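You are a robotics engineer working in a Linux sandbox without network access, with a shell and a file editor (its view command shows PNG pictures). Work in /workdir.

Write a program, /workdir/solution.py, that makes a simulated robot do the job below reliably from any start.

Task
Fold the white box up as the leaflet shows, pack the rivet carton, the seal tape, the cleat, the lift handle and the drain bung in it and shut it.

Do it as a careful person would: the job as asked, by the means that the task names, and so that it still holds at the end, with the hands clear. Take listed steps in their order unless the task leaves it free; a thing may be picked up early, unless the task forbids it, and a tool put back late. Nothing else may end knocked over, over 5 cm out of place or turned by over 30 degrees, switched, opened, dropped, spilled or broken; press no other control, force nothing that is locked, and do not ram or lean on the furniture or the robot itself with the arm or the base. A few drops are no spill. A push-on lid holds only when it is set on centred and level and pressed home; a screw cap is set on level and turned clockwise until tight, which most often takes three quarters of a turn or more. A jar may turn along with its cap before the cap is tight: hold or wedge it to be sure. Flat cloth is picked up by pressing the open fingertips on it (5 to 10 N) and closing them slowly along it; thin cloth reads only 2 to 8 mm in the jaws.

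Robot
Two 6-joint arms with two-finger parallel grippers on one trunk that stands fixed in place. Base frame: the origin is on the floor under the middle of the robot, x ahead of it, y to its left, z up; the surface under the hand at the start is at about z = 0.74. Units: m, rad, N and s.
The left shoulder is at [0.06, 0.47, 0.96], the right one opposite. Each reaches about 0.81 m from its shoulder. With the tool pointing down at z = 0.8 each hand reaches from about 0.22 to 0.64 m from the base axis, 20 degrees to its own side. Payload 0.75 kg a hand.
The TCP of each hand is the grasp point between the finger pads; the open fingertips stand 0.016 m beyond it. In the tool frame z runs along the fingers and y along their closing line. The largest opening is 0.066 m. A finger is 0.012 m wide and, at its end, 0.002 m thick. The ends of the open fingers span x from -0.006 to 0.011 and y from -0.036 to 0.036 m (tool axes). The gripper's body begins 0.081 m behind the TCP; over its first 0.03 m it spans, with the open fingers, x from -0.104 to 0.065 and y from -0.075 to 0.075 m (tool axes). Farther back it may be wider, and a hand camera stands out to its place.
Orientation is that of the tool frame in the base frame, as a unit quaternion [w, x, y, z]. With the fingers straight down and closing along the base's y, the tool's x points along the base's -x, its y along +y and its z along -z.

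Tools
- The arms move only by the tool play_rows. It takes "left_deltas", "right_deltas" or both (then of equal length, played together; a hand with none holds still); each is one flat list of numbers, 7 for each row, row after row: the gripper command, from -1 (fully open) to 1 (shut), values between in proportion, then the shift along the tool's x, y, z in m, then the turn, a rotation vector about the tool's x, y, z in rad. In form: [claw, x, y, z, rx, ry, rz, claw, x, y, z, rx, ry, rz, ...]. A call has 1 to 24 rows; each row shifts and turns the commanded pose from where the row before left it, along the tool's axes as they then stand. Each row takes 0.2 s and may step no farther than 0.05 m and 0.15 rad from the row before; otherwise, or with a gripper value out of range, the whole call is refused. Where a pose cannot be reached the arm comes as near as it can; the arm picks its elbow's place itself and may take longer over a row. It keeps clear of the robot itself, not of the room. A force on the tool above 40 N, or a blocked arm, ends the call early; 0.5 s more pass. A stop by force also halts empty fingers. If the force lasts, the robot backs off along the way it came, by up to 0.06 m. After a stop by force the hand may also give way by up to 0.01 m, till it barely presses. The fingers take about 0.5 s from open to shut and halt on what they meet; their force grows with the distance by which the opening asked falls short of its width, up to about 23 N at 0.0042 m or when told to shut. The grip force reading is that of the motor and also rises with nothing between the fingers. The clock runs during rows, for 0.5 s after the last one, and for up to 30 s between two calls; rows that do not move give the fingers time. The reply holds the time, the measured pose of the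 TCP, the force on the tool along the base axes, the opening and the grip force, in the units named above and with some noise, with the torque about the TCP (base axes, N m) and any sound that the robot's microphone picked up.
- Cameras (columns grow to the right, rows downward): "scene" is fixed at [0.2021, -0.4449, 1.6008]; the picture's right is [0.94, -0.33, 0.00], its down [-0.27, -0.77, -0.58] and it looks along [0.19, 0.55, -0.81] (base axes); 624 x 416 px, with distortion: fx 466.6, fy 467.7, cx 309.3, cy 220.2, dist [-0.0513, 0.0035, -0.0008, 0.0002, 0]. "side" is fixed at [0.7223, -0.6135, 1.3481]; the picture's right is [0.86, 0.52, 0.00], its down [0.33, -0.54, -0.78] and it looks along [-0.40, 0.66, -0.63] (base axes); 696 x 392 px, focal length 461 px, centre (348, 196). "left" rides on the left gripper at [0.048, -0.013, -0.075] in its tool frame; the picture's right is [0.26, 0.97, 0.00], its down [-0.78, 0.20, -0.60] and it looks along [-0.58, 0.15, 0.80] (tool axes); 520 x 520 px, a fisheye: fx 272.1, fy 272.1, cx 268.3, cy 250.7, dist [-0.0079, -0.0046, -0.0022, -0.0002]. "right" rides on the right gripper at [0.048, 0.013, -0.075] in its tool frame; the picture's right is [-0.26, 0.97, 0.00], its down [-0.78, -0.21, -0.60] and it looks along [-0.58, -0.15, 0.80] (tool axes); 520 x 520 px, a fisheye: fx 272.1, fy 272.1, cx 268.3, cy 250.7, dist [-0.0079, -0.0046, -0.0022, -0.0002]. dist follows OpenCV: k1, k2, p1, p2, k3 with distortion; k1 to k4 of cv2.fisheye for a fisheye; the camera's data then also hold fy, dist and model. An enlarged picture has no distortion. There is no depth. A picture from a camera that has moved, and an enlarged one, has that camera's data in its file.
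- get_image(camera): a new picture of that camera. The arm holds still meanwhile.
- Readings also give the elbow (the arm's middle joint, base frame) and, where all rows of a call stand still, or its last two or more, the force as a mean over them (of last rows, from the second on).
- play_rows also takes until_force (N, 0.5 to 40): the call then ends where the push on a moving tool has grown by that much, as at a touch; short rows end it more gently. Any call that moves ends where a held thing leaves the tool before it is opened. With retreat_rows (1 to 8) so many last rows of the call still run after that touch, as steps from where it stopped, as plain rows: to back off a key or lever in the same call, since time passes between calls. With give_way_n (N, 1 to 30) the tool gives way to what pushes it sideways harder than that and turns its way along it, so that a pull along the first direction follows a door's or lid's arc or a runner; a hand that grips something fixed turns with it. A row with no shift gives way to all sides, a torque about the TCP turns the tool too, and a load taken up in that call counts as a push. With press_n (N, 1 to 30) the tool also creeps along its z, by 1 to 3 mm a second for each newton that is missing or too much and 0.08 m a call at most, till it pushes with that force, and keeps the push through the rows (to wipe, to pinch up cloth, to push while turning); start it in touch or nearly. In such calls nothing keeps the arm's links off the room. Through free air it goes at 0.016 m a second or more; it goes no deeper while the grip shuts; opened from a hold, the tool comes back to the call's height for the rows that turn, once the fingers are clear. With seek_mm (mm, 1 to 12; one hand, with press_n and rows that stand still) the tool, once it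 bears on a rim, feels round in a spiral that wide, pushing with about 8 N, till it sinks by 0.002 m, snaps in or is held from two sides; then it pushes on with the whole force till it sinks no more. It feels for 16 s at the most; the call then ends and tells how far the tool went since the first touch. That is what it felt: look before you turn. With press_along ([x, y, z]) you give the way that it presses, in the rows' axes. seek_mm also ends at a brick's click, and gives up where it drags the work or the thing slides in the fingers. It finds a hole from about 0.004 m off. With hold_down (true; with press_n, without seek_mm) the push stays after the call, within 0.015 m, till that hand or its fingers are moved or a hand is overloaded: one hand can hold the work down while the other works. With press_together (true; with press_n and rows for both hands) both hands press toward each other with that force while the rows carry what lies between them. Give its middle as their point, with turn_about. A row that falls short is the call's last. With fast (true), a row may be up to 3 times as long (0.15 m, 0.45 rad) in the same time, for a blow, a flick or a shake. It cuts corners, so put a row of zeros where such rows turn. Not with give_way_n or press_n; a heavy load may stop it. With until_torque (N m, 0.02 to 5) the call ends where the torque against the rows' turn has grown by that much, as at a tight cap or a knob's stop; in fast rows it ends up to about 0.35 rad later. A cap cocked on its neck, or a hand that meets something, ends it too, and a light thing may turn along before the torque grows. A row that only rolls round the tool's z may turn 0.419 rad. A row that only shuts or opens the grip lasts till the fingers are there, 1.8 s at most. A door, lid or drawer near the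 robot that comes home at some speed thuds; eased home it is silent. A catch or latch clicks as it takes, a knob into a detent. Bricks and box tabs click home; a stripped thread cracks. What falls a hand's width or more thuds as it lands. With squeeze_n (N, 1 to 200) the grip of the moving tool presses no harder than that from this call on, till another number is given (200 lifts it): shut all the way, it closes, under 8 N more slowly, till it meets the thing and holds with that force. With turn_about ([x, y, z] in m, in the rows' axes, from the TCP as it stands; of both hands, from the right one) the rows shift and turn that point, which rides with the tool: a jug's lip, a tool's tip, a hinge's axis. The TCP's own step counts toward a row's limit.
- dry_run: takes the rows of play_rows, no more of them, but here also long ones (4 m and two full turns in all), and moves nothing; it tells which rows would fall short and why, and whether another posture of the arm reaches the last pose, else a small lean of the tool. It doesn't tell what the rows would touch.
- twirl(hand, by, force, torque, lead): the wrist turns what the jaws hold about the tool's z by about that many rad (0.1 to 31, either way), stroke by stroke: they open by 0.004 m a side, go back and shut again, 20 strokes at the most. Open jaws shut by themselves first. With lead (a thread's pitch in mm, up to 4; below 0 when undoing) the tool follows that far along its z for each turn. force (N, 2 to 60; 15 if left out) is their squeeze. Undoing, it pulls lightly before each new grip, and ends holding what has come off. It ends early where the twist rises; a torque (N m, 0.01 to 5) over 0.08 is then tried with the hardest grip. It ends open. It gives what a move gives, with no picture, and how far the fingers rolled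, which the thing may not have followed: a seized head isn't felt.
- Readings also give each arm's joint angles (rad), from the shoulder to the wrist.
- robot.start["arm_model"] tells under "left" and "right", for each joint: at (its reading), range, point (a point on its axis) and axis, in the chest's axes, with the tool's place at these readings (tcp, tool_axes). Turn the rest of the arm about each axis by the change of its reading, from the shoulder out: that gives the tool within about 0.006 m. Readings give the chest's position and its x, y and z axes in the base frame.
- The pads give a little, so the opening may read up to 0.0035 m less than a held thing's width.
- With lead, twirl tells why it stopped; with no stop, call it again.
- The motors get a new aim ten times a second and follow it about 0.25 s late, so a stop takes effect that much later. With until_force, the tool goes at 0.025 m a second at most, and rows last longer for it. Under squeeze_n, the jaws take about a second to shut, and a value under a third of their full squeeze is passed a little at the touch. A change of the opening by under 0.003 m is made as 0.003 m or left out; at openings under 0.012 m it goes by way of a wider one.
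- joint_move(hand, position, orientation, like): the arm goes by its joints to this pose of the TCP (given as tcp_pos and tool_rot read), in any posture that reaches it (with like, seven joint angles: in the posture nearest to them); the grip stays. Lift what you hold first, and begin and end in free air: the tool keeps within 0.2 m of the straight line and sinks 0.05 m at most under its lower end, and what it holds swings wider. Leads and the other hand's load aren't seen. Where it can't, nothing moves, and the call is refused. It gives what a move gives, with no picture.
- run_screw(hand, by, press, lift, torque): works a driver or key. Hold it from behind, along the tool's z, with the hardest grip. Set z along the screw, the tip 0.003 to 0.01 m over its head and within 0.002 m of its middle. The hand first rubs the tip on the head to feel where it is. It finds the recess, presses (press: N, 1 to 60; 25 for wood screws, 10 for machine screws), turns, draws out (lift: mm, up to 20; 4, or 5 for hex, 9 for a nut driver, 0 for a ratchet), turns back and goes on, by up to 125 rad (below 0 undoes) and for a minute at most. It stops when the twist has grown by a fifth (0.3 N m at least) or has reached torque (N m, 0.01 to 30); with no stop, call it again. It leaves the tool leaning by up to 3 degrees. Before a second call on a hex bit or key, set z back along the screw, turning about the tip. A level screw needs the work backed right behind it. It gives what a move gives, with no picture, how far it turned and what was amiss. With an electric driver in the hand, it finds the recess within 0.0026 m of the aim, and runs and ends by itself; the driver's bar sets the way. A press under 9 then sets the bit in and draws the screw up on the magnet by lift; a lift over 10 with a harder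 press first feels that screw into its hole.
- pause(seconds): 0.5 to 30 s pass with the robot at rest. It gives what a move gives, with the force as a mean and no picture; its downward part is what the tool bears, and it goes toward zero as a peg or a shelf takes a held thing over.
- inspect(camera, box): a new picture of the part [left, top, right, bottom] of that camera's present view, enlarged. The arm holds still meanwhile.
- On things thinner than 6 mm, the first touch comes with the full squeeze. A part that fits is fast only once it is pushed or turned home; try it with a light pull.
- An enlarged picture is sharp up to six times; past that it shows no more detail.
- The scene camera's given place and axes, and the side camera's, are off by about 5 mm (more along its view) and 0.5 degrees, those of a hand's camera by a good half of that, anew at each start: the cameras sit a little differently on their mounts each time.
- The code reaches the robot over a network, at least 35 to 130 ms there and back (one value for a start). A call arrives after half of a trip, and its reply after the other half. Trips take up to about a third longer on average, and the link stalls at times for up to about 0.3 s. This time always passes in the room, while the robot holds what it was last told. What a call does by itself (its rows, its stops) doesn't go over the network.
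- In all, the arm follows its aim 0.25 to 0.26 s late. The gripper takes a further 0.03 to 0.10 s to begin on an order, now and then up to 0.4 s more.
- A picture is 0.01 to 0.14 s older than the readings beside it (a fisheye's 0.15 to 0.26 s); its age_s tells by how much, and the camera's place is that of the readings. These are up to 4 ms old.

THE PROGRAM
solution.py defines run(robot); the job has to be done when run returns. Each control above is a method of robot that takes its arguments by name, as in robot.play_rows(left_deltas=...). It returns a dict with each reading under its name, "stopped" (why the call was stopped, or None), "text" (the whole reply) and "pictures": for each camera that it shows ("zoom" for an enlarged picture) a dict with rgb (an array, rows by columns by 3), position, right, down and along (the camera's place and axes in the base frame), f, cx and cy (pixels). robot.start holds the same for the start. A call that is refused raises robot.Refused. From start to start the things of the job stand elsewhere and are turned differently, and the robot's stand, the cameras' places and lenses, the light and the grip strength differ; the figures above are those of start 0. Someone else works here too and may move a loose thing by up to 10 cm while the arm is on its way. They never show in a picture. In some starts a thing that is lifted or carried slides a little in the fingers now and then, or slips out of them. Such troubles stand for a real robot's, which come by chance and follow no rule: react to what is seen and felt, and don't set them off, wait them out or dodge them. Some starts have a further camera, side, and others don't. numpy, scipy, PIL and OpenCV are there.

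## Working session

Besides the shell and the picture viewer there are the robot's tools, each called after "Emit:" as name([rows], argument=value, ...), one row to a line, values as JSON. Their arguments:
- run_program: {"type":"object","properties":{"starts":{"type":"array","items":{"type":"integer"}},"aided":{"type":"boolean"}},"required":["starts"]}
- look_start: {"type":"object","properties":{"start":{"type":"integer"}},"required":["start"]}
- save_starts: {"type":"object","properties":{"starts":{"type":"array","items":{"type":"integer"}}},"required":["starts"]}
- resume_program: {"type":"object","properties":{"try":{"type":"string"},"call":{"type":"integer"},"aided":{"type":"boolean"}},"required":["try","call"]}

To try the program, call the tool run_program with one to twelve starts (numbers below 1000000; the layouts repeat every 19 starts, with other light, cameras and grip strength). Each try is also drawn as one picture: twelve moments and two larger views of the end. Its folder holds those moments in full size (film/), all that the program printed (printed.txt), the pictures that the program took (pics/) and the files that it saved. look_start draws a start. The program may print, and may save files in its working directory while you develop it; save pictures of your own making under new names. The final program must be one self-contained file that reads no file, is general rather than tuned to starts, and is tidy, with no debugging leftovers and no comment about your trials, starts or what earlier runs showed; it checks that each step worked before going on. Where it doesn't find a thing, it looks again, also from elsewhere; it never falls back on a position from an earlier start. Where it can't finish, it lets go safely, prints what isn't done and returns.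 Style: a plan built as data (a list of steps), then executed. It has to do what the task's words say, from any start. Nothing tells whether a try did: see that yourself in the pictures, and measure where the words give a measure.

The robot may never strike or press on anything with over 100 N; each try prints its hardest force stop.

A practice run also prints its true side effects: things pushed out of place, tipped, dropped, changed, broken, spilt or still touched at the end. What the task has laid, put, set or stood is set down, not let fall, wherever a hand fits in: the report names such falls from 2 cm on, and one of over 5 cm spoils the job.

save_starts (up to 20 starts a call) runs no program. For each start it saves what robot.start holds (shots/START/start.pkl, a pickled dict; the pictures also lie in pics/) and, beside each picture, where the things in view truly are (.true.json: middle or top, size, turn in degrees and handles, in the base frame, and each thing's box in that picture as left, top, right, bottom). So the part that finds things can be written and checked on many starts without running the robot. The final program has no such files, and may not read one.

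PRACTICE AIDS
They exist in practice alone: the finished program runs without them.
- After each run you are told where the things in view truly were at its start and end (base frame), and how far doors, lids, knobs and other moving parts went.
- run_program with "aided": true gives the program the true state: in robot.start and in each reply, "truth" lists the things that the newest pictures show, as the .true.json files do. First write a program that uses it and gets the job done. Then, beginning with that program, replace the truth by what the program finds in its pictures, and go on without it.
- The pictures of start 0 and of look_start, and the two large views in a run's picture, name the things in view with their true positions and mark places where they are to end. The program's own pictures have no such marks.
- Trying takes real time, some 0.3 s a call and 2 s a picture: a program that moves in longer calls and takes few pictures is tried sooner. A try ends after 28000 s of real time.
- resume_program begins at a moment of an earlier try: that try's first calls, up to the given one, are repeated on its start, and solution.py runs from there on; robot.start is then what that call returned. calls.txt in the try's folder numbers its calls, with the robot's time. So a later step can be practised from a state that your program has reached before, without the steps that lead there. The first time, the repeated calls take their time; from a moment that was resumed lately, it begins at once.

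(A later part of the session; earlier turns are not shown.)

```bash
cd /workdir && sed -n 1,120p dev/moves.py; cat dev/mk.py; ls dev; cat dev/all.py | head -120; cat dev/tail.py
```

```text
# ---------------------------------------------------------------- the hands' moves, in the box's own axes
SIDES = {-1: "near", 1: "far"}
CARRY = 0.085


def lean(degrees, heading):
    """The fingers' direction: down, and leaning so far towards that heading (degrees)."""
    a, b = np.radians([degrees, heading])
    return np.array([np.sin(a) * np.cos(b), np.sin(a) * np.sin(b), -np.cos(a)])


def level(heading):
    return lean(90, heading)


def polar(radius, degrees):
    return radius * np.array([np.cos(np.radians(degrees)), np.sin(np.radians(degrees))])


def at(box, place, z, camera, gap, push=(0, 0, 0), finger=None):
    """A goal in the box's axes (mm); with finger, the place is that of the fingertip lying towards that heading."""
    turn, r = rz(box.yaw), aim(z, x=level(camera) if np.isscalar(camera) else camera)
    p = np.array(place, float)
    if finger is not None:
        p -= np.sign(r[:, 1] @ level(finger)) * gap / 2 * r[:, 1]
    return Goal([*box.t[:2, 3], TABLE] + turn @ p / 1000, turn @ r, gap / 1000, turn @ push)


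def resting(goal, force):
    """The goal raised so that the fingertips' lowest corner is at its height, pressing down."""
    drop = 0.0055 * abs(goal.r[2, 0]) + (goal.gap / 2 + 0.002) * abs(goal.r[2, 1])
    return goal.but(UP * drop, push=-UP * force)


def pin(box, u, v, tilt, heading, force=10, gap=50, camera=180):
    """Both fingertips press the board to the table."""
    return resting(at(box, (u, v, 3), lean(tilt, heading), heading + camera, gap), force)


def ear_pinch(box, s, u=105.2, v=-130.5, gap=36, force=5):
    """The jaws across the end of a flat front ear, the inner finger at u, in the slit beside it."""
    return at(box, (s * (u + gap / 2), v, 0 if force else 1), -UP, 90, gap, -force * UP)


def ear_roll(box, s, angles, force=5):
    """The pinched ear turns its side up. The inner finger leans on the table, which adds to the squeeze."""
    return [swung(box, SIDES[s], ear_pinch(box, s), a).but(gap=0.028, push=rz(box.yaw) @ [-0.4 * s, 0, -1] * force)
            for a in angles]


def side_span(box, s, gap, angle=0, force=0):
    """The jaws span a side: the inner fingertip bears on its crease, the outer one lies lower, against its edge."""
    goal = swung(box, SIDES[s], at(box, (126 * s, -55, 3), -UP, 90, gap), angle - 3)
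    return goal.but(push=rz(box.yaw) @ [-0.25 * s, 0, -1] * force)


def side_push(box, s, angle, clear=0):
    """The outer finger of the open hand behind a side that stands at angle."""
    if angle < 85:
        out, up = polar(np.interp(angle, [20, 50, 85], [44, 42, 48]) + clear, angle) + [1.5, -12]
    else:
        out, up = polar(38 + 2 * s, angle) + polar(1.5 + clear, angle - 90)
    return at(box, (s * (101.5 + out), -10, max(1.5 + up, 5)), -UP, -90, 60, finger=90 - 90 * s)


def swung(box, name, goal, degrees):
    """The goal carried round a panel's crease."""
    _, points, axes = box.frames()
    pivot, turn = points[INDEX[name]], rotm(axes[INDEX[name]] * np.radians(degrees))
    return goal.but(p=pivot + turn @ (goal.p - pivot), r=turn @ goal.r)


def wall_lift(box, angle, out=0, higher=0):
    """The lower finger of the open hand under the front wall, which stands at angle."""
    v, up = polar(np.interp(angle, [25, 60], [68, 40]), angle) + polar(1.5, angle - 90)
    return at(box, (0, -76.5 - v - out, 1.5 + up + higher), lean(45, 90), 180, 64, finger=-90)


def wall_roll(box, angle, slack):
    """The far finger leads the inner wall over the top, through angle in all; the near one stays outside the wall."""
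    up, v = polar(6.9, min(angle, 90)) + polar(37, angle) + polar(1.5 + 2.5 * (angle < 60), angle - 90)
    tilt = np.interp(angle, [100, 160], [25, 17])
    gap = min(max(v + np.interp(angle, [90, 180], [slack, 8]), 30 * (angle < 90)) / np.cos(np.radians(tilt)), 65)
    push = -UP * np.interp(angle, [40, 90, 150], [0, 5, 8])
    return at(box, (0, -76.5 + v, 50.6 + up), lean(tilt, 90), 180, gap, push, finger=90)


def grip(box, name, u, v, heading, camera, gap=0, above=0):
    """The jaws across a panel's faces; place (mm) and the fingers' heading are those on the flat blank."""
    t = box.frames()[0][INDEX[name]]
    r = aim(level(heading), x=level(heading + 90 * camera))
    return Goal(t[:3, :3] @ [u, v, above] / 1000 + t[:3, 3], t[:3, :3] @ r, gap / 1000)


def ear_name(s, end):
    return SIDES[s] + (" back ear" if end > 0 else " front ear")


def ear_turn(box, s, end, angles):
    name = ear_name(s, end)
    return [grip(box.copy({SIDES[s]: 88, name: a}), name, 127 * s, 114 * end, 90 + 90 * s, -end) for a in angles]


def front_pins(box):
    """Ways for the right hand to hold the blank down by its flat front."""
    return [pin(box, -10, -100, 38, 80, 16), pin(box, -50, -165, 38, 85, 14), pin(box, 70, -165, 32, 80, 14, 0, 90)]


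def side_pins(box):
    """How the right hand holds the blank while a side is pushed over, and a way that takes less reach."""
    return [{"right": front_pins(box)[0]}, {"right": pin(box, -10, -117, 44, 76, 16)}]


def side_hands(box, s):
    """Where the hands go while a side is pushed over."""
    return {"left": [side_push(box, s, 19, 10), side_push(box, s, 150)]} | side_pins(box)[0]


import sys,base64,glob
exp=sys.argv[1]; st=''
if len(sys.argv)>2: st=base64.b64encode(open(sorted(glob.glob(f'runs/{sys.argv[2]}*/snap_{sys.argv[3]}.pkl'))[0],'rb').read()).decode()
parts=open('dev/parts.txt').read().split()
src=''.join(open(f'dev/{n}.py').read() for n in parts+['devtools',exp])+f'\nSTATE = "{st}"\n'
compile(src,'s','exec'); open('solution.py','w').write(src)
all.py
base.py
body.py
body0.py
cal0.py
devtools.py
dry.py
dryall.sh
e1.py
e10.py
e11.py
e12.py
e13.py
e14.py
e15.py
e15_works.py
e16.py
e2.py
e3.py
e4.py
e5.py
e6.py
e7.py
e8.py
e9.py
ed.py
evs.py
evsight.py
evt.py
evw.py
f.sh
final.py
fing0.py
fing1.py
flatfit.py
geo0.py
inside.py
job.py
job_old.py
kin0.py
load.py
midsnap.py
mk.py
mont.py
moved.py
moves.py
o.sh
off.py
one.py
p.sh
packing.py
parts.txt
pinchpics.py
poses.py
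q0.py
rect0.py
rewatch.py
rig.py
sag0.py
sag1.py
sag2.py
sag3.py
simple.py
t.sh
t_top.py
t_vis.py
tail.py
things.py
tips.py
tscan.py
vision.py
vt.py
world.py
x1.py
x2.py
x3.py
x4.py
x5.py
x6.py
x7.py
x8.py
x9.py
def experiment(j):
    j.step = getattr(j, 'step', 0)
    while j.step < min(len(PLAN), UNTIL):
        what, step, args, creases = PLAN[j.step]
        for attempt in range(TRIES):
            j.attempt = attempt
            try:
                if attempt:
                    j.stand_back()
                    if j.box: j.find_box(creases)
                step(j, *args); break
            except Trouble as e:
                print('  TROUBLE', j.rig.robot.n, what, '-', str(e)[:100], [f.name for f in traceback.extract_tb(e.__traceback__) if hasattr(Job, f.name)])
                if j.box: peek(0, 0, 0.25)
        else: return
        j.step += 1; snap(what)
UNTIL, TRIES = 99, 5
ATTEMPTS = 5


def carry_out(job, step, args, creases):
    """Do a step; after trouble stand back, see how the box lies and try again. Gives the last trouble, if it never worked."""
    trouble = None
    for attempt in range(ATTEMPTS):
        job.attempt = attempt
        try:
            if attempt:
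                job.stand_back()
                if job.box:
                    job.find_box(creases)
            step(job, *args)
            return None
        except (Trouble, job.rig.robot.Refused, ValueError) as error:
            trouble = error
    return trouble


def run(robot):
    job = Job(robot)
    for k, (what, *how) in enumerate(PLAN):
        trouble = carry_out(job, *how)
        if trouble:
            with contextlib.suppress(Trouble, robot.Refused):
                job.stand_back()
            print(f"Could not {what}: {trouble}.")
            print("Not done:", "; ".join(entry[0] for entry in PLAN[k:]))
            return
        print("Done:", what + (f" (attempt {job.attempt + 1})" if job.attempt else ""))
```

```bash
cd /workdir && cat dev/devtools.py; cat dev/final.py
```

```text
# ==== development harness (not part of the final program)
import pickle, base64, zlib, time, traceback
np.set_printoptions(precision=1, suppress=True, linewidth=200)
import builtins
_out = open('out.txt', 'w')
def print(*a, **k): builtins.print(*a, **k, file=_out, flush=True)
class Spy:
    def __init__(s, robot): s._r, s.start, s.Refused, s.n, s.log, s.rig = robot, robot.start, robot.Refused, 0, [], None
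    def __getattr__(s, name):
        def call(**kw):
            r = getattr(s._r, name)(**kw); s.n += 1
            if name == 'play_rows':
                g = s.rig
                s.log.append(dict(kind='move', n=s.n, hands=[h for h in HANDS if h + '_deltas' in kw], r={k: v for k, v in r.items() if k not in ('pictures', 'truth')},
                    aims={h: g.aims[h].copy() for h in HANDS}, slide=dict(g.slide), trim=dict(g.trim), goal={h: dict(vars(g.goal[h])) for h in HANDS}))
                odd = [l for l in r['text'].split('\n') if not l.startswith(('time', 'left_', 'right_', 'chest', 'left joints', 'right joints', 'stops so far'))]
                if odd or r['stopped']: print('  !! call', s.n, odd, r['stopped'])
            s.truth = r.get('truth')
            return r
        return call
_look = Rig.look
def look_logged(self, name, at=None, radius=None):
    v = _look(self, name, at, radius)
    v.n = self.robot.n; cv2.imwrite(f'p{v.n:03d}_{name}.jpg', v.rgb[:, :, ::-1], [1, 97])
    self.robot.log.append(dict(kind='pic', n=self.robot.n, name=name, q=v.q, t=v.t.copy(), given=v.given, f=v.f, c=v.c, model=v.model, dist=v.dist, truth=self.robot.truth,
        tips={h: self.tip(h) for h in HANDS}, gaps={h: self.gap(h) for h in HANDS}, box=(JOB.box.t.copy(), JOB.box.angles.copy()) if getattr(JOB, 'box', None) else None))
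    return v
Rig.look = look_logged
JOB = None
def truth_line(est=False, loose=()):
    out = []
    for t in JOB.rig.robot.truth or []:
        if t['name'] == 'white box':
            c = np.array(t['centre']); b = JOB.box
            out.insert(0, f"off{((c - b.t[:3, 3]) @ rz(b.yaw) * 1000).round().astype(int)[:2]}{t['yaw'] - np.degrees(b.yaw):.0f}" + (f" tilt {t['tilt']}" if t['tilt'] else ''))
        elif 'now' in t and t['name'][10:] in TRUE_NAME:
            n = TRUE_NAME[t['name'][10:]]; wrong = est and abs(JOB.box[n] - t['now']) > 4
            if abs(t['now'] - LAST.get(n, 0)) > (1.2 if n in LID and LAST.get('lid', 0) > 50 else 3) or wrong or n in loose: out.append(f"{short(n)}={t['now']:.0f}" + (f"({JOB.box[n]:.0f})" if wrong else '')); LAST[n] = t['now']
    return ' '.join(out[:1] + sorted(out[1:]))
def snap(tag):
    spy = JOB.rig.robot; JOB.rig.robot = None
    for l in JOB.rig.lenses.values(): l.rgb = np.zeros_like(l.rgb)
    def plain(o):
        if isinstance(o, dict): return {k: plain(v) for k, v in o.items()}
        if isinstance(o, (list, tuple)): return type(o)(plain(v) for v in o)
        if isinstance(o, View): return None
        if type(o).__name__ in globals() and hasattr(o, '__dict__'): return {'__cls': type(o).__name__, **plain(vars(o))}
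        return o
    open(f'snap_{spy.n}.pkl', 'wb').write(zlib.compress(pickle.dumps((spy.n, plain(JOB))))); JOB.rig.robot = spy
    print(f'== snap {spy.n} {tag} t={JOB.rig.reply["time"]}')
def unplain(o):
    if isinstance(o, dict):
        d = {k: unplain(v) for k, v in o.items()}
        if '__cls' in d:
            x = object.__new__(globals()[d.pop('__cls')]); x.__dict__.update(d); return x
        return d
    if isinstance(o, (list, tuple)): return type(o)(unplain(v) for v in o)
    return o
def run(robot):
    global JOB
    spy = Spy(robot)
    if STATE:
        spy.n, d = pickle.loads(zlib.decompress(base64.b64decode(STATE))); JOB = unplain(d); JOB.rig.robot = spy
        for n, t in JOB.things.items():
            if not hasattr(t, 'looks'): JOB.things[n] = Thing(*next(a for a in THINGS if a[0] == n)); JOB.things[n].t = t.t
    else: JOB = Job(spy)
    spy.rig = JOB.rig
    try: experiment(JOB)
    except Exception: print(*[l for l in traceback.format_exc().split("\n") if "~~" not in l and "^^" not in l][-8:], sep="\n")
    pickle.dump(spy.log, open('log.pkl', 'wb')); snap('end')
def show(tag, *hands):
    rig = JOB.rig
    print(rig.robot.n, tag, *[f"| {h[0]} {JOB.local(h)} e{(rig.tip(h)[:3,3]-rig.goal[h].p)@rz(JOB.box.yaw)*1000} F{np.array(rig.reply.get(h+'_mean force',rig.reply[h+'_ft_force']))@rz(JOB.box.yaw)} g{rig.gap(h)*1000:.1f}" for h in hands or HANDS])
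def peek(u=0, v=0, r=0.2, cams=('scene',), w=20):
    for c in cams: JOB.rig.look(c, JOB.box.t[:3, 3] + rz(JOB.box.yaw) @ [u, v, w] / 1000, r) if r else JOB.rig.look(c)
    print('    pic', JOB.rig.robot.n, truth_line())
def true_angle(name):
    for t in JOB.rig.robot.truth or []:
        if t['name'] == 'white box ' + name: return t['now']
    return -1
TRUE_NAME = {'front wall': 'front', 'wall top': 'top', 'inner wall': 'inner', 'back wall': 'back', 'lid': 'lid', 'lid flap': 'flap'}
for a_, b_ in (('left', 'near'), ('right', 'far')):
    TRUE_NAME.update({a_ + ' side': b_, a_ + ' front ear': b_ + ' front ear', a_ + ' back ear': b_ + ' back ear', a_ + ' lid wing': b_ + ' wing'})
def short(n): return ''.join(w[0] for w in n.split()) if ' ' in n else n
LAST = {}
_move = Rig.move
def move_checked(self, speed=0.1, rest=0, trims=None, squeeze=200, **paths):
    P = {h: paths.get(h, self.goal[h]) for h in HANDS}; P = {h: p if isinstance(p, list) else [p] for h, p in P.items()}; worst = (0,)
    for k in range(max(map(len, P.values()))):
        for n, v in self.rooms(**{h: p[min(k, len(p) - 1)] for h, p in P.items()}).items():
            if n.split()[0] in paths or n.startswith('the'): worst = min(worst, (round(v * 1000), n, k))
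    if worst[0] < 0: print('  ?? call', self.robot.n + 1, worst, where())
    return _move(self, speed, rest, trims, squeeze, **paths)
Rig.move = move_checked

def where(): return '>'.join(f.name for f in traceback.extract_stack() if hasattr(Job, f.name))

def why(**paths):
    paths = {h: p if isinstance(p, list) else [p] for h, p in paths.items()}
    return '%d %s@%d' % min((round(v * 1000), n, k) for k in range(max(map(len, paths.values()))) for n, v in JOB.rig.rooms(**{h: p[min(k, len(p) - 1)] for h, p in paths.items()}).items())

def compare(box, views, matched, sought, loose):
    T = [t for e in JOB.rig.robot.log[-len(views):] for t in e.get('truth') or []]
    JOB.rig.robot.truth = list({t['name']: t for t in T}.values()); old, JOB.box = JOB.box, box
    JOB.rig.robot.log[-1]['watch'] = (len(views), loose)
    print('    seen', JOB.rig.robot.n, f'{matched.sum()}/{sought.sum()}', *[f'{short(n)}~{JOB.box[n]:.0f}' for n in loose or ()], truth_line(True, loose or ())); JOB.box = old


def note_thing(thing, score, t):
    T = [x for e in JOB.rig.robot.log for x in e.get('truth') or [] if x['name'] == thing.name][-1:]
    print('    thing', JOB.rig.robot.n, thing.name, f'{score:.2f}', *[f"off{((x['centre'][:2] - t[:2, 3]) * 1000).round().astype(int)}{(x['yaw'] - np.degrees(np.arctan2(t[1, 0], t[0, 0])) + 90) % 180 - 90:.0f} tilt {x['tilt']}" for x in T])


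def note_place(stay, best, paths):
    print('    place', round(stay * 1000), '>', round(best[0] * 1000), (best[1] * [1000, 1000, 57.3]).round(), [why(**p) for p in paths(JOB.box.put(*best[1]))])
import re,subprocess
src=''.join(open(f'dev/{n}.py').read() for n in open('dev/parts.txt').read().split())
src=re.sub(r'^ *(show|peek|compare|note_thing|note_place|print)\(.*\n','',src,flags=re.M)+open('dev/tail.py').read()
compile(src,'s','exec'); open('solution.py','w').write(src)
import ast,builtins
tree=ast.parse(src); names={n.id for n in ast.walk(tree) if isinstance(n,ast.Name) and isinstance(n.ctx,ast.Load)}
attrs={n.attr for n in ast.walk(tree) if isinstance(n,ast.Attribute)}
defs={n.name for n in ast.walk(tree) if isinstance(n,(ast.FunctionDef,ast.ClassDef))}
stored={n.id for n in ast.walk(tree) if isinstance(n,ast.Name) and isinstance(n.ctx,ast.Store)}
args={n.arg for n in ast.walk(tree) if isinstance(n,ast.arg)}
imps={(a.asname or a.name) for n in ast.walk(tree) if isinstance(n,(ast.Import,ast.ImportFrom)) for a in n.names}
print('undefined',names-defs-stored-args-imps-set(dir(builtins))-{'error'})
print('unused',sorted(d for d in (defs|imps|stored|args)-names-attrs if not d.startswith('_') and d!='run'))
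print(len(src.split('\n')),'lines; longest',max(map(len,src.split('\n'))))
```

```bash
cd /workdir && P=runs/161_start429/pics; python3 dev/mont.py 4 420 $P/206_left.png $P/227_left.png $P/244_left.png $P/263_left.png $P/300_left.png $P/318_left.png $P/334_left.png $P/352_left.png
```

```text
(no output)
```

View /workdir/pics/a.png

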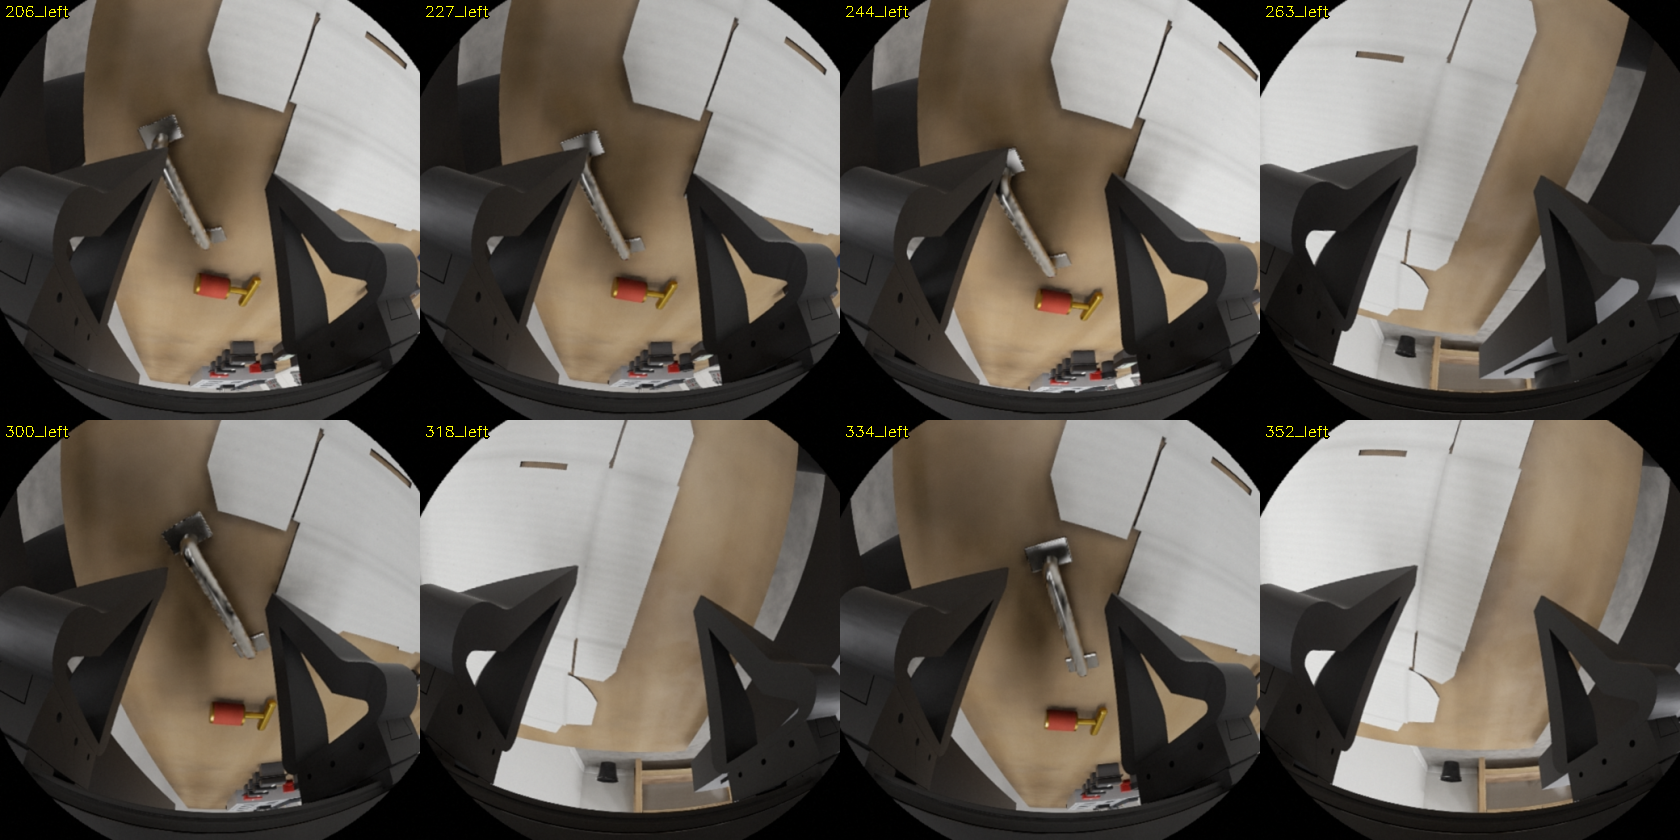

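Emit:
save_starts(starts=[429])

```text
shots/429: start.pkl, pics/000_scene.true.json, pics/000_right.true.json, pics/000_left.true.json, pics/000_side.true.json
```

```bash
cd /workdir && cat dev/things.py; grep -n "class Ground" -A120 dev/body.py
```

```text
# ---------------------------------------------------------------- the things to pack and how they are seen
WITHIN_REACH = (0.5, -0.1), 0.32


def ramp(x, zero, one):
    return np.clip((x - zero) / (one - zero), 0, 1).astype(np.float32)


def colours(view):
    """How much (0 to 1) each pixel is of each colour, judged against the table's wood."""
    r, g, b = np.log(cv2.GaussianBlur(view.rgb.astype(np.float32), (0, 0), 0.9) + 4).transpose(2, 0, 1)
    brown = (r - g > -0.08) & (r - g < 0.6) & (g - b > 0.12) & (g - b < 0.9) & (g > 3.8)
    if brown.sum() < 500:
        brown = g > 0
    brown &= r - b > np.percentile((r - b)[brown], 85) - 0.25
    red, blue, light = (c - np.median(c[brown]) for c in (r - g, b - g, g))
    cool, weight = blue - red, (brown & (np.abs(blue - red) < 0.2)).astype(np.float32)
    cool -= cv2.GaussianBlur(cool * weight, (0, 0), 16) / (cv2.GaussianBlur(weight, (0, 0), 16) + 0.05)
    return {"wood": ramp(np.abs(cool), 0.2, 0.1) * ramp(np.abs(red), 0.2, 0.12) * ramp(light, -1.1, -0.9),
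            "blue": cv2.morphologyEx(ramp(cool, 0.75, 1.0) * ramp(light, -1.4, -1.0), cv2.MORPH_CLOSE, np.ones((13, 13))),
            "brass": cv2.morphologyEx(ramp(blue, -0.15, -0.45) * ramp(red, 0.45, 0.3), cv2.MORPH_CLOSE, np.ones((7, 7))),
            "red": ramp(red, 0.25, 0.5), "cool": ramp(cool, 0.2, 0.45), "core": ramp(cool, 0.3, 0.15) * ramp(red, 0.45, 0.3),
            "steel": ramp(cool, 0.04, 0.2) * ramp(cool, 0.9, 0.7) * ramp(light, -0.8, -0.45),
            "grey": ramp(cool, 0.06, 0.22) * ramp(cool, 1.1, 0.9) * ramp(light, 0.1, -0.1),
            "dark": ramp(light - 0.8 * np.minimum(cool, 0.5), -0.45, -0.75) * ramp(cool, 1.1, 0.9) * ramp(cool, 0, 0.15)}


def uncovered(view, box):
    """The pixels of a hand camera's picture that neither the lens's rim, the open fingers nor the folded tray cover."""
    mask, mount = np.zeros(view.rgb.shape[:2], np.uint8), view.mount
    cv2.circle(mask, view.c.astype(int), int(0.95 * view.f[0]), 1, -1)
    mask[int(view.c[1] + 0.7 * view.f[1]):] = 0
    for s in (-1, 1):
        corners = view.lens(((FINGER + [0, OPEN / 2, 0]) * [1, s, 1] - mount[:3, 3]) @ mount[:3, :3])
        cv2.fillConvexPoly(mask, cv2.convexHull(corners.astype(np.int32)), 0)
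    mask = cv2.erode(mask, np.ones((9, 9)))
    if box and box["front"] > 80:
        tray = frustum((-102, 102, -77, 77, 0), (-102, 102, -77, 77, 50)) @ box.t[:3, :3].T + box.t[:3, 3]
        ahead = tray[(tray - view.t[:3, 3]) @ view.t[:3, 2] > 0]
        if len(ahead):
            cv2.fillConvexPoly(mask, cv2.convexHull(view.project(ahead).astype(np.int32)), 0)
    return mask.astype(np.float32)


class Overhead:
    """Pictures from the hands, merged as if taken from straight above."""

    def __init__(self, views, box=None):
        self.views = [(v, colours(v), uncovered(v, box)) for v in views]

    def share(self, colour, grid, unseen=0.0):
        """How much of that colour lies at each point; near and steep views count most."""
        seen, total = 0.02 * unseen, 0.02
        for view, shades, clear in self.views:
            ray, px = view.t[:3, 3] - grid, view.project(grid)
            weight = (sample(clear, px) * ray[..., 2] ** 4 / (ray ** 2).sum(-1) ** 3).astype(np.float32)
            seen, total = seen + weight * sample(shades[colour], px), total + weight
        return seen / total


class Thing:
    """A thing to pack. In mm: its size; its parts (colour, height, then x, length and width, or for a round thing
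    radius, thickness and side); its grip (x, height, width); its place in the box. Then how hard (N) it may be held."""

    def __init__(self, name, size, parts, grip, slot, squeeze):
        self.name, self.looks, self.squeeze, self.t = name, [(1.0, parts)], squeeze, None
        self.size, self.grip, self.slot = (np.array(a) / 1000 for a in (size, grip, slot))
        self.symmetry = 1 if self.round else 360 if grip[0] else 180

    def fell(self):
        """From now on it may lie on its side."""
        if self.name in ON_ITS_SIDE:
            parts, grip = ON_ITS_SIDE[self.name]
            self.looks[1:], self.grip = [(0.75, parts)], np.array(grip) / 1000

    @property
    def round(self):
        return self.size[0] == self.size[1]

    @property
    def sure(self):
        """How well it must be seen: much else on the table is grey."""
        return 0.3 if any(part[0] in ("blue", "red") for _, parts in self.looks for part in parts) else 0.5

    def width(self, turn):
        return self.size[0] if turn % 180 == 90 else self.grip[2]

    def grips(self):
        """The ways (turn, lean, skew) to take it, the plainest first. A long thing swings into line in skew jaws."""
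        long = self.size[0] > 0.06
        turns = range(0, 360, 15 if self.round else 180 if long else 90)
        ways = itertools.product(turns, range(-56, 57, 8), (-50, -25, 0, 25, 50) if long else [0])
        return sorted(ways, key=lambda way: abs(way[1]) + 2 * abs(way[2]) + 2000 * self.width(way[0]))

    def align(self, t):
        """Of the turns in which it looks the same, take the one nearest to t; tells whether it lies about there."""
        turns = np.radians(np.arange(0, 360, self.symmetry))
        self.t = max((self.t @ pose((0, 0, 0), rz(a)) for a in turns), key=lambda option: option[:3, 0] @ t[:3, 0])
        return np.linalg.norm(difference(self.t, t) * [1, 1, 1, 0, 0, 0.08]) < 0.01

    def masks(self, parts, yaw, cell):
        """Weights on each of these parts, and on a band round them all."""
        x, y, _ = (table_grid((0, 0), round(0.064 / cell) * cell, cell, 0) @ rz(yaw) * 1000).transpose(2, 0, 1)
        if self.round:
            outs = [np.maximum(np.abs(np.hypot(x, y) - radius) - thick / 2, radius / 2 - x * way[0] - y * way[1])
                    for _, _, radius, thick, way in parts]
        else:
            outs = [np.maximum(np.abs(x - at) - length / 2, np.abs(y) - width / 2) for _, _, at, length, width in parts]
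        out = np.min(outs, 0)
        return [m / m.sum() for m in [ramp(o, 1, -1) for o in outs] + [ramp(out, 2, 6) * ramp(out, 14, 9)]]

    def seek(self, parts, overhead, centre, half, cell, yaws, ruled_out=()):
        """How well (0 to 1) the thing is seen at its likeliest place on the table near centre, and that place."""
        k = round(0.064 / cell)
        grid = table_grid(centre, round(half / cell + k) * cell, cell, TABLE)
        places = grid[k:-k, k:-k]
        possible = np.all([places[..., 0] > 0.22] + [np.linalg.norm(places - p, axis=-1) > 0.04 for p in ruled_out], 0)
        keys = [part[:2] for part in parts]
        layers = {key: overhead.share(key[0], grid + UP * key[1] / 1000) for key in set(keys)}
        table = np.maximum(*(overhead.share("wood", grid + UP * height) for height in (0.002, 0.018)))
        best = (-1, None)
        for yaw in yaws:
            *on, beside = (np.maximum(cv2.matchTemplate(layer, mask, cv2.TM_CCORR), 0)
                           for layer, mask in zip([*map(layers.get, keys), table], self.masks(parts, yaw, cell)))
            _, score, _, (i, j) = cv2.minMaxLoc(np.prod(on, 0) ** (1 / len(on)) * beside ** 1.5 * possible)
            if score > best[0]:
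                best = score, places[j, i], yaw
        return best

    def find(self, overhead, centre, half, ruled_out=()):
        found = []
        for weight, parts in self.looks:
            _, p, yaw = self.seek(parts, overhead, centre, half, 0.002, np.radians(np.arange(0, 360, 6)), ruled_out)
            score, p, yaw = self.seek(parts, overhead, p, 0.006, 0.001, yaw + np.radians(np.arange(-8, 9)))
            found.append((weight * score, pose(p, rz(yaw))))
        return max(found, key=first)


THINGS = [
    ("rivet carton", (56, 38, 20), [("blue", 11, 0, 60, 41), ("cool", 11, -15, 30, 41), ("cool", 11, 15, 30, 41),
                                    ("cool", 1, 0, 54, 37), ("cool", 20, 0, 54, 37)], (0, 12, 38), (29, 0), 7),
    ("seal tape", (50, 50, 19), [(*part, way) for part in (("grey", 14, 19, 12), ("core", 19, 0, 18))
                                 for way in ((1, 0), (0, 1), (-1, 0), (0, -1))], (0, 12, 50), (-24, -23), 12),
    ("cleat", (86, 18, 19), [("dark", 14, x, 28, 12) for x in (-29, 0, 29)], (0, 15, 12), (-63, 0), 20),
    ("lift handle", (94, 22, 22), [("steel", 18, x, 24, 7) for x in (-24, 0, 24)] + [("steel", 2, x, 13, 21) for x in (-40, 40)],
     (0, 18, 8), (67, 0), 20),
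    ("drain bung", (54, 38, 20), [("red", 10, -14, 24, 20), ("brass", 9, 23, 7, 36), ("brass", 9, 10, 20, 5)],
     (-10, 10, 20), (-21, 32), 15),
]
# Parts and grip after a fall. The cleat is then taken by one leg, as a fingertip would jam between the two.
ON_ITS_SIDE = {"cleat": ([("dark", 9, x, 28, 12) for x in (-29, 0, 29)], (11, 9, 15)),
               "lift handle": ([("steel", 6, x, 16, 5) for x in (-24, -8, 8, 24)], (0, 4, 8))}
64:class Ground:
65-    """How high things stand on the table, cell by cell."""
66-    CENTRE, HALF, CELL = np.array([0.45, 0.05]), 0.7, 0.005
67-
68-    def __init__(self):
69-        self.fixed = np.zeros(self.grid.shape[:2], np.float32)
70-        self.height, self.free = self.fixed, self.fixed + 1
71-
72-    @property
73-    def grid(self):
74-        return table_grid(self.CENTRE, self.HALF, self.CELL, TABLE)
75-
76-    def under(self, thing, margin):
77-        return (np.abs((self.grid - thing.t[:3, 3]) @ thing.t[:3, :3]) < thing.size / 2 + margin).all(-1)
78-
79-    def survey(self, overhead, box, things):
80-        """Note what else stands on the table. What is wide counts as rising away from the robot, like a leaflet's stand;
81-        what is small gets a margin, as its top may overhang its foot."""
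82-        grid = self.grid
83-        flat = ((grid - box.t[:3, 3]) @ box.t[:3, :2]).reshape(-1, 2)
84-        blank = np.any([in_polygon(flat, poly) for poly in OUTLINES], 0).reshape(grid.shape[:2])
85-        free = (overhead.share("wood", grid, 1.0) > 0.45) | ndimage.binary_dilation(blank, iterations=4)
86-        x, y = grid[0, :, 0], grid[:, 0, 1]
87-        off_table = np.cumsum((y > box.t[1, 3]) & (free[:, (x > 0.26) & (x < 0.44)].mean(1) < 0.6)) > 0
88-        free |= ndimage.binary_dilation(off_table, iterations=3)[:, None] | (x < 0.25)
89-        for thing in things:
90-            free |= self.under(thing, 0.01)
91-        wide = ndimage.binary_opening(~free, np.ones((13, 13)))
92-        small = ndimage.binary_dilation(ndimage.binary_opening(~free & ~wide, np.ones((3, 3))), iterations=2)
93-        self.fixed = np.where(wide, np.minimum(1.4 * self.CELL * np.cumsum(wide, 1), 0.27), 0.038 * small).astype(np.float32)
94-        self.mark(things)
95-
96-    def mark(self, things):
97-        height = np.max([self.fixed] + [np.float32(thing.size[2]) * self.under(thing, 0) for thing in things], 0)
98-        outside, nearest = ndimage.distance_transform_edt(height == 0, return_indices=True)
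99-        self.free = np.float32(self.CELL * np.where(height == 0, outside - 0.5, 0.5 - ndimage.distance_transform_edt(height)))
100-        self.height = height[tuple(nearest)]
101-
102-    def room(self, balls):
103-        cells = (balls[:, :2] - self.CENTRE + self.HALF) / self.CELL
104-        beside, above = sample(self.free, cells, 1.0), balls[:, 2] - TABLE - sample(self.height, cells)
105-        return (np.maximum(beside, 0.6 * above) - balls[:, 3]).min()
106-
107-
108-TOUCHING = {"arm": -0.014, "deck": -0.010, "table": -0.002}
109-
110-
111-def rooms(ground, arms):
112-    """The spare room (m) of each kind for arms given as joints and opening."""
113-    balls = {h: body(h, *arms[h]) for h in arms}
114-    out = {"the other arm": apart(*balls.values()) - 0.016} if len(arms) > 1 else {}
115-    for h, b in balls.items():
116-        out.update({h + " joints": joint_room(arms[h][0]), h + " deck": min(off_deck(b) - 0.012, off_pedestal(h, b)),
117-                    h + " table": b[2 * len(FINGER):, 2].min() - TABLE, h + " things": ground.room(b) - 0.003})
118-    return out
119-
120-
121-def tray_room(box, tool, gap, balls):
122-    """The spare room between an arm (its tool's pose and its balls) and the tray into which it reaches."""
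123-    t, rest = inv(box.t) @ tool, balls[2 * len(FINGER):]
124-    tips, roots = (np.array([(x, s * (gap * 500 + y), z) for x in xs for s in (-1, 1)]) / 1000 @ t[:3, :3].T + t[:3, 3]
125-                   for xs, y, z in (((-3, 9), 2.5, 16), ((-24, 22), 26, -45)))
126-    p = np.vstack([tips, tips + (roots - tips) * (0.052 - tips[:, 2:]) / (roots - tips)[:, 2:]])
127-    return min(0.1 - np.abs(p[:, 0]).max(), 0.07 - np.abs(p[:, 1] - 0.002).max(),
128-               off_block(rest, box.t, [0, 0, 0], [0.107, 0.082, 0.056]),
129-               off_block(rest, box.frames()[0][INDEX["lid"]], [0, 0.195, 0], [0.1, 0.1, 0.045]))
130-
131-
132-def off_block(balls, t, middle, half):
133-    beyond = np.abs((balls[:, :3] - t[:3, 3]) @ t[:3, :3] - middle) - half
134-    return (np.linalg.norm(np.maximum(beyond, 0), axis=1) + np.minimum(beyond.max(1), 0) - balls[:, 3]).min()
```

```bash
cd /workdir && cat dev/vt.py | head -30; grep -n "def follow_up" -A40 dev/job.py; cat > /tmp/s429.py <<'E'
exec(open('/tmp/ur.py').read())
def note_thing(thing,score,t): print(thing.name,round(score,2),t[:2,3].round(3).tolist(),round(np.degrees(np.arctan2(t[1,0],t[0,0]))))
j,view=surveyed('161_start429')
ns=[5,8,10,13,16,19,21,24,28,30,33,35,39,41,45,48,50]
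V=[view(n) for n in ns]; oh=Overhead(V)
h=j.things['lift handle']
print(h.find(oh,(0.269,0.053),0.02))
ims=[]
g=table_grid((0.28,0.04),0.1,0.0005,TABLE)
for c,z in (('wood',0.002),('wood',0.018),('steel',0.002),('steel',0.018)):
    ims.append(cv2.cvtColor((oh.share(c,g+UP*z)*255).astype(np.uint8),8))
names=['w2','w18','s2','s18']
for n,(v,sh,cl) in zip(ns,oh.views):
    px=v.project(g+UP*0.018).astype(np.float32)
    im=cv2.remap(v.rgb[:,:,::-1],px[...,0],px[...,1],1); m=sample(cl,px)
    ims.append((im*(0.4+0.6*m[...,None])).astype(np.uint8)); names.append(str(n))
import sys; sys.path.insert(0,'dev'); from mont import mont
mont(ims,7,260,names=names)
E
python3 /tmp/s429.py
```

```text
exec(open('/workdir/dev/load.py').read())
TRUE_NAME = {'front wall': 'front', 'wall top': 'top', 'inner wall': 'inner', 'back wall': 'back', 'lid': 'lid', 'lid flap': 'flap'}
for a_, b_ in (('left', 'near'), ('right', 'far')):
    TRUE_NAME.update({a_ + ' side': b_, a_ + ' front ear': b_ + ' front ear', a_ + ' back ear': b_ + ' back ear', a_ + ' lid wing': b_ + ' wing'})
def short(n): return ''.join(w[0] for w in n.split()) if ' ' in n else n
def view_of(run,e):
    d=sorted(glob.glob(f'/workdir/runs/{run}*'))[0]; t=e['t']
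    v=View(dict(rgb=cv2.imread(glob.glob(f"{d}/p{e['n']:03d}_*")[0])[:,:,::-1].copy(),f=e['f'][0],fy=e['f'][1],cx=e['c'][0],cy=e['c'][1],model=e['model'],dist=e['dist'],right=t[:3,0],down=t[:3,1],along=t[:3,2],position=t[:3,3]),e['name'],e['q'])
    return v
def true_box(es,box):
    b=box.copy(); seen=set()
    for e in es:
        for t in e.get('truth') or []:
            if t['name']=='white box': b.t=Box(*t['centre'][:2],np.radians(t['yaw'])).t
            elif 'now' in t and t['name'][10:] in TRUE_NAME: b[TRUE_NAME[t['name'][10:]]]=t['now']; seen.add(TRUE_NAME[t['name'][10:]])
    return b,seen
def draw(v,box):
    im=v.rgb[:,:,::-1].copy(); p,u,n,free=v.rims(box)
    for q in u[free]: cv2.circle(im,tuple(np.round(q).astype(int)),1,(0,0,255),-1)
    return im
def sheet(ims,h=420,cols=4,f='/workdir/pics/a.png'):
    ims=[cv2.resize(i,(int(i.shape[1]*h/i.shape[0]),h),interpolation=cv2.INTER_AREA) for i in ims]
    rows=[np.hstack(ims[k:k+cols]) for k in range(0,len(ims),cols)]; W=max(r.shape[1] for r in rows)
    cv2.imwrite(f,np.vstack([np.pad(r,((0,0),(0,W-r.shape[1]),(0,0))) for r in rows]))
def watch_at(run,n):
    j,log=load(run); k,loose=log[n]['watch']; es=[log[i] for i in range(n-k+1,n+1)]
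    b=Box(0,0,0); b.t,b.angles=es[0]['box'][0].copy(),es[0]['box'][1].copy()
    return b,[view_of(run,e) for e in es],loose,es
def crop(v,im,p,r):
    u=v.project(p); k=int(v.f[0]*r/np.linalg.norm(p-v.t[:3,3])); return cv2.getRectSubPix(im,(2*k,2*k),tuple(map(float,u)))
526:    def follow_up(self, thing, overhead):
527-        """Look closely at the likeliest places for a thing, one after another; tells whether it was seen."""
528-        ruled_out = [other.t[:3, 3] for other in self.loose_things(but=thing)]
529-        for _ in range(3):
530-            score, t = thing.find(overhead, *WITHIN_REACH, ruled_out)
531-            if score > 0.15 and self.look_at(thing, t[:3, 3]):
532-                return True
533-            ruled_out.append(t[:3, 3])
534-        return False
535-
536-    def look_at(self, thing, near):
537-        """Look for a thing at a place, from another slant at each attempt; tells whether it was seen."""
538-        tilts = np.roll((0, 20, 40), -self.attempt)
539-        (hand, goal), = self.rig.roomiest({h: look_down(h, near, tilt)} for tilt in tilts for h in HANDS[::-1]).items()
540-        self.go_alone(hand, goal)
541-        return self.sight(thing, hand, near)
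542-
543-    def sight(self, thing, hand, near):
544-        score, t = thing.find(Overhead([self.rig.look(hand)], self.box), near, 0.12)
545-        thing.t = t if score > thing.sure else None
546-        note_thing(thing, score, t)
547-        return score > thing.sure
548-
549-    def pack(self, name):
550-        for _ in range(8):
551-            if name in self.things:
552-                self.advance(self.things[name])
553-        require(name not in self.things, f"the {name} could not be held")
554-
555-    def advance(self, thing):
556-        """Bring a thing into the box or nearer to it. Every other attempt first brings the tray to the right hand."""
557-        rig, hands = self.rig, HANDS[self.attempt % 2:]
558-        require(thing.t is not None or self.seek_thing(thing), f"the {thing.name} was not found")
559-        rig.ground.mark(self.loose_things())
560-        self.make_room(lambda box: [rig.roomiest(slot_reach(box, h, thing) for h in hands)], [thing])
561-        self.carry(thing, Packer.plan)
562-
563-    def carry(self, thing, plan):
564-        """Move a thing as a packer plans it, if a last look shows it where it was planned for."""
565-        self.rig.ground.mark(self.loose_things(but=thing))
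566-        planned, (hand, grip, place) = thing.t, plan(Packer(self.rig, self.box, thing))
[0.44 0.24] 36.34236924276723 15
rivet carton 0.9 [0.561, 0.046] 90
seal tape 0.94 [0.626, -0.068] -3
cleat 0.82 [0.491, -0.024] 74
lift handle 0.85 [0.271, 0.054] 92
drain bung 0.68 [0.297, -0.041] -9
(0.8451185822486877, array([[-0.03, -1.  ,  0.  ,  0.27],
       [ 1.  , -0.03,  0.  ,  0.05],
       [ 0.  ,  0.  ,  1.  ,  0.74],
       [ 0.  ,  0.  ,  0.  ,  1.  ]]))
```

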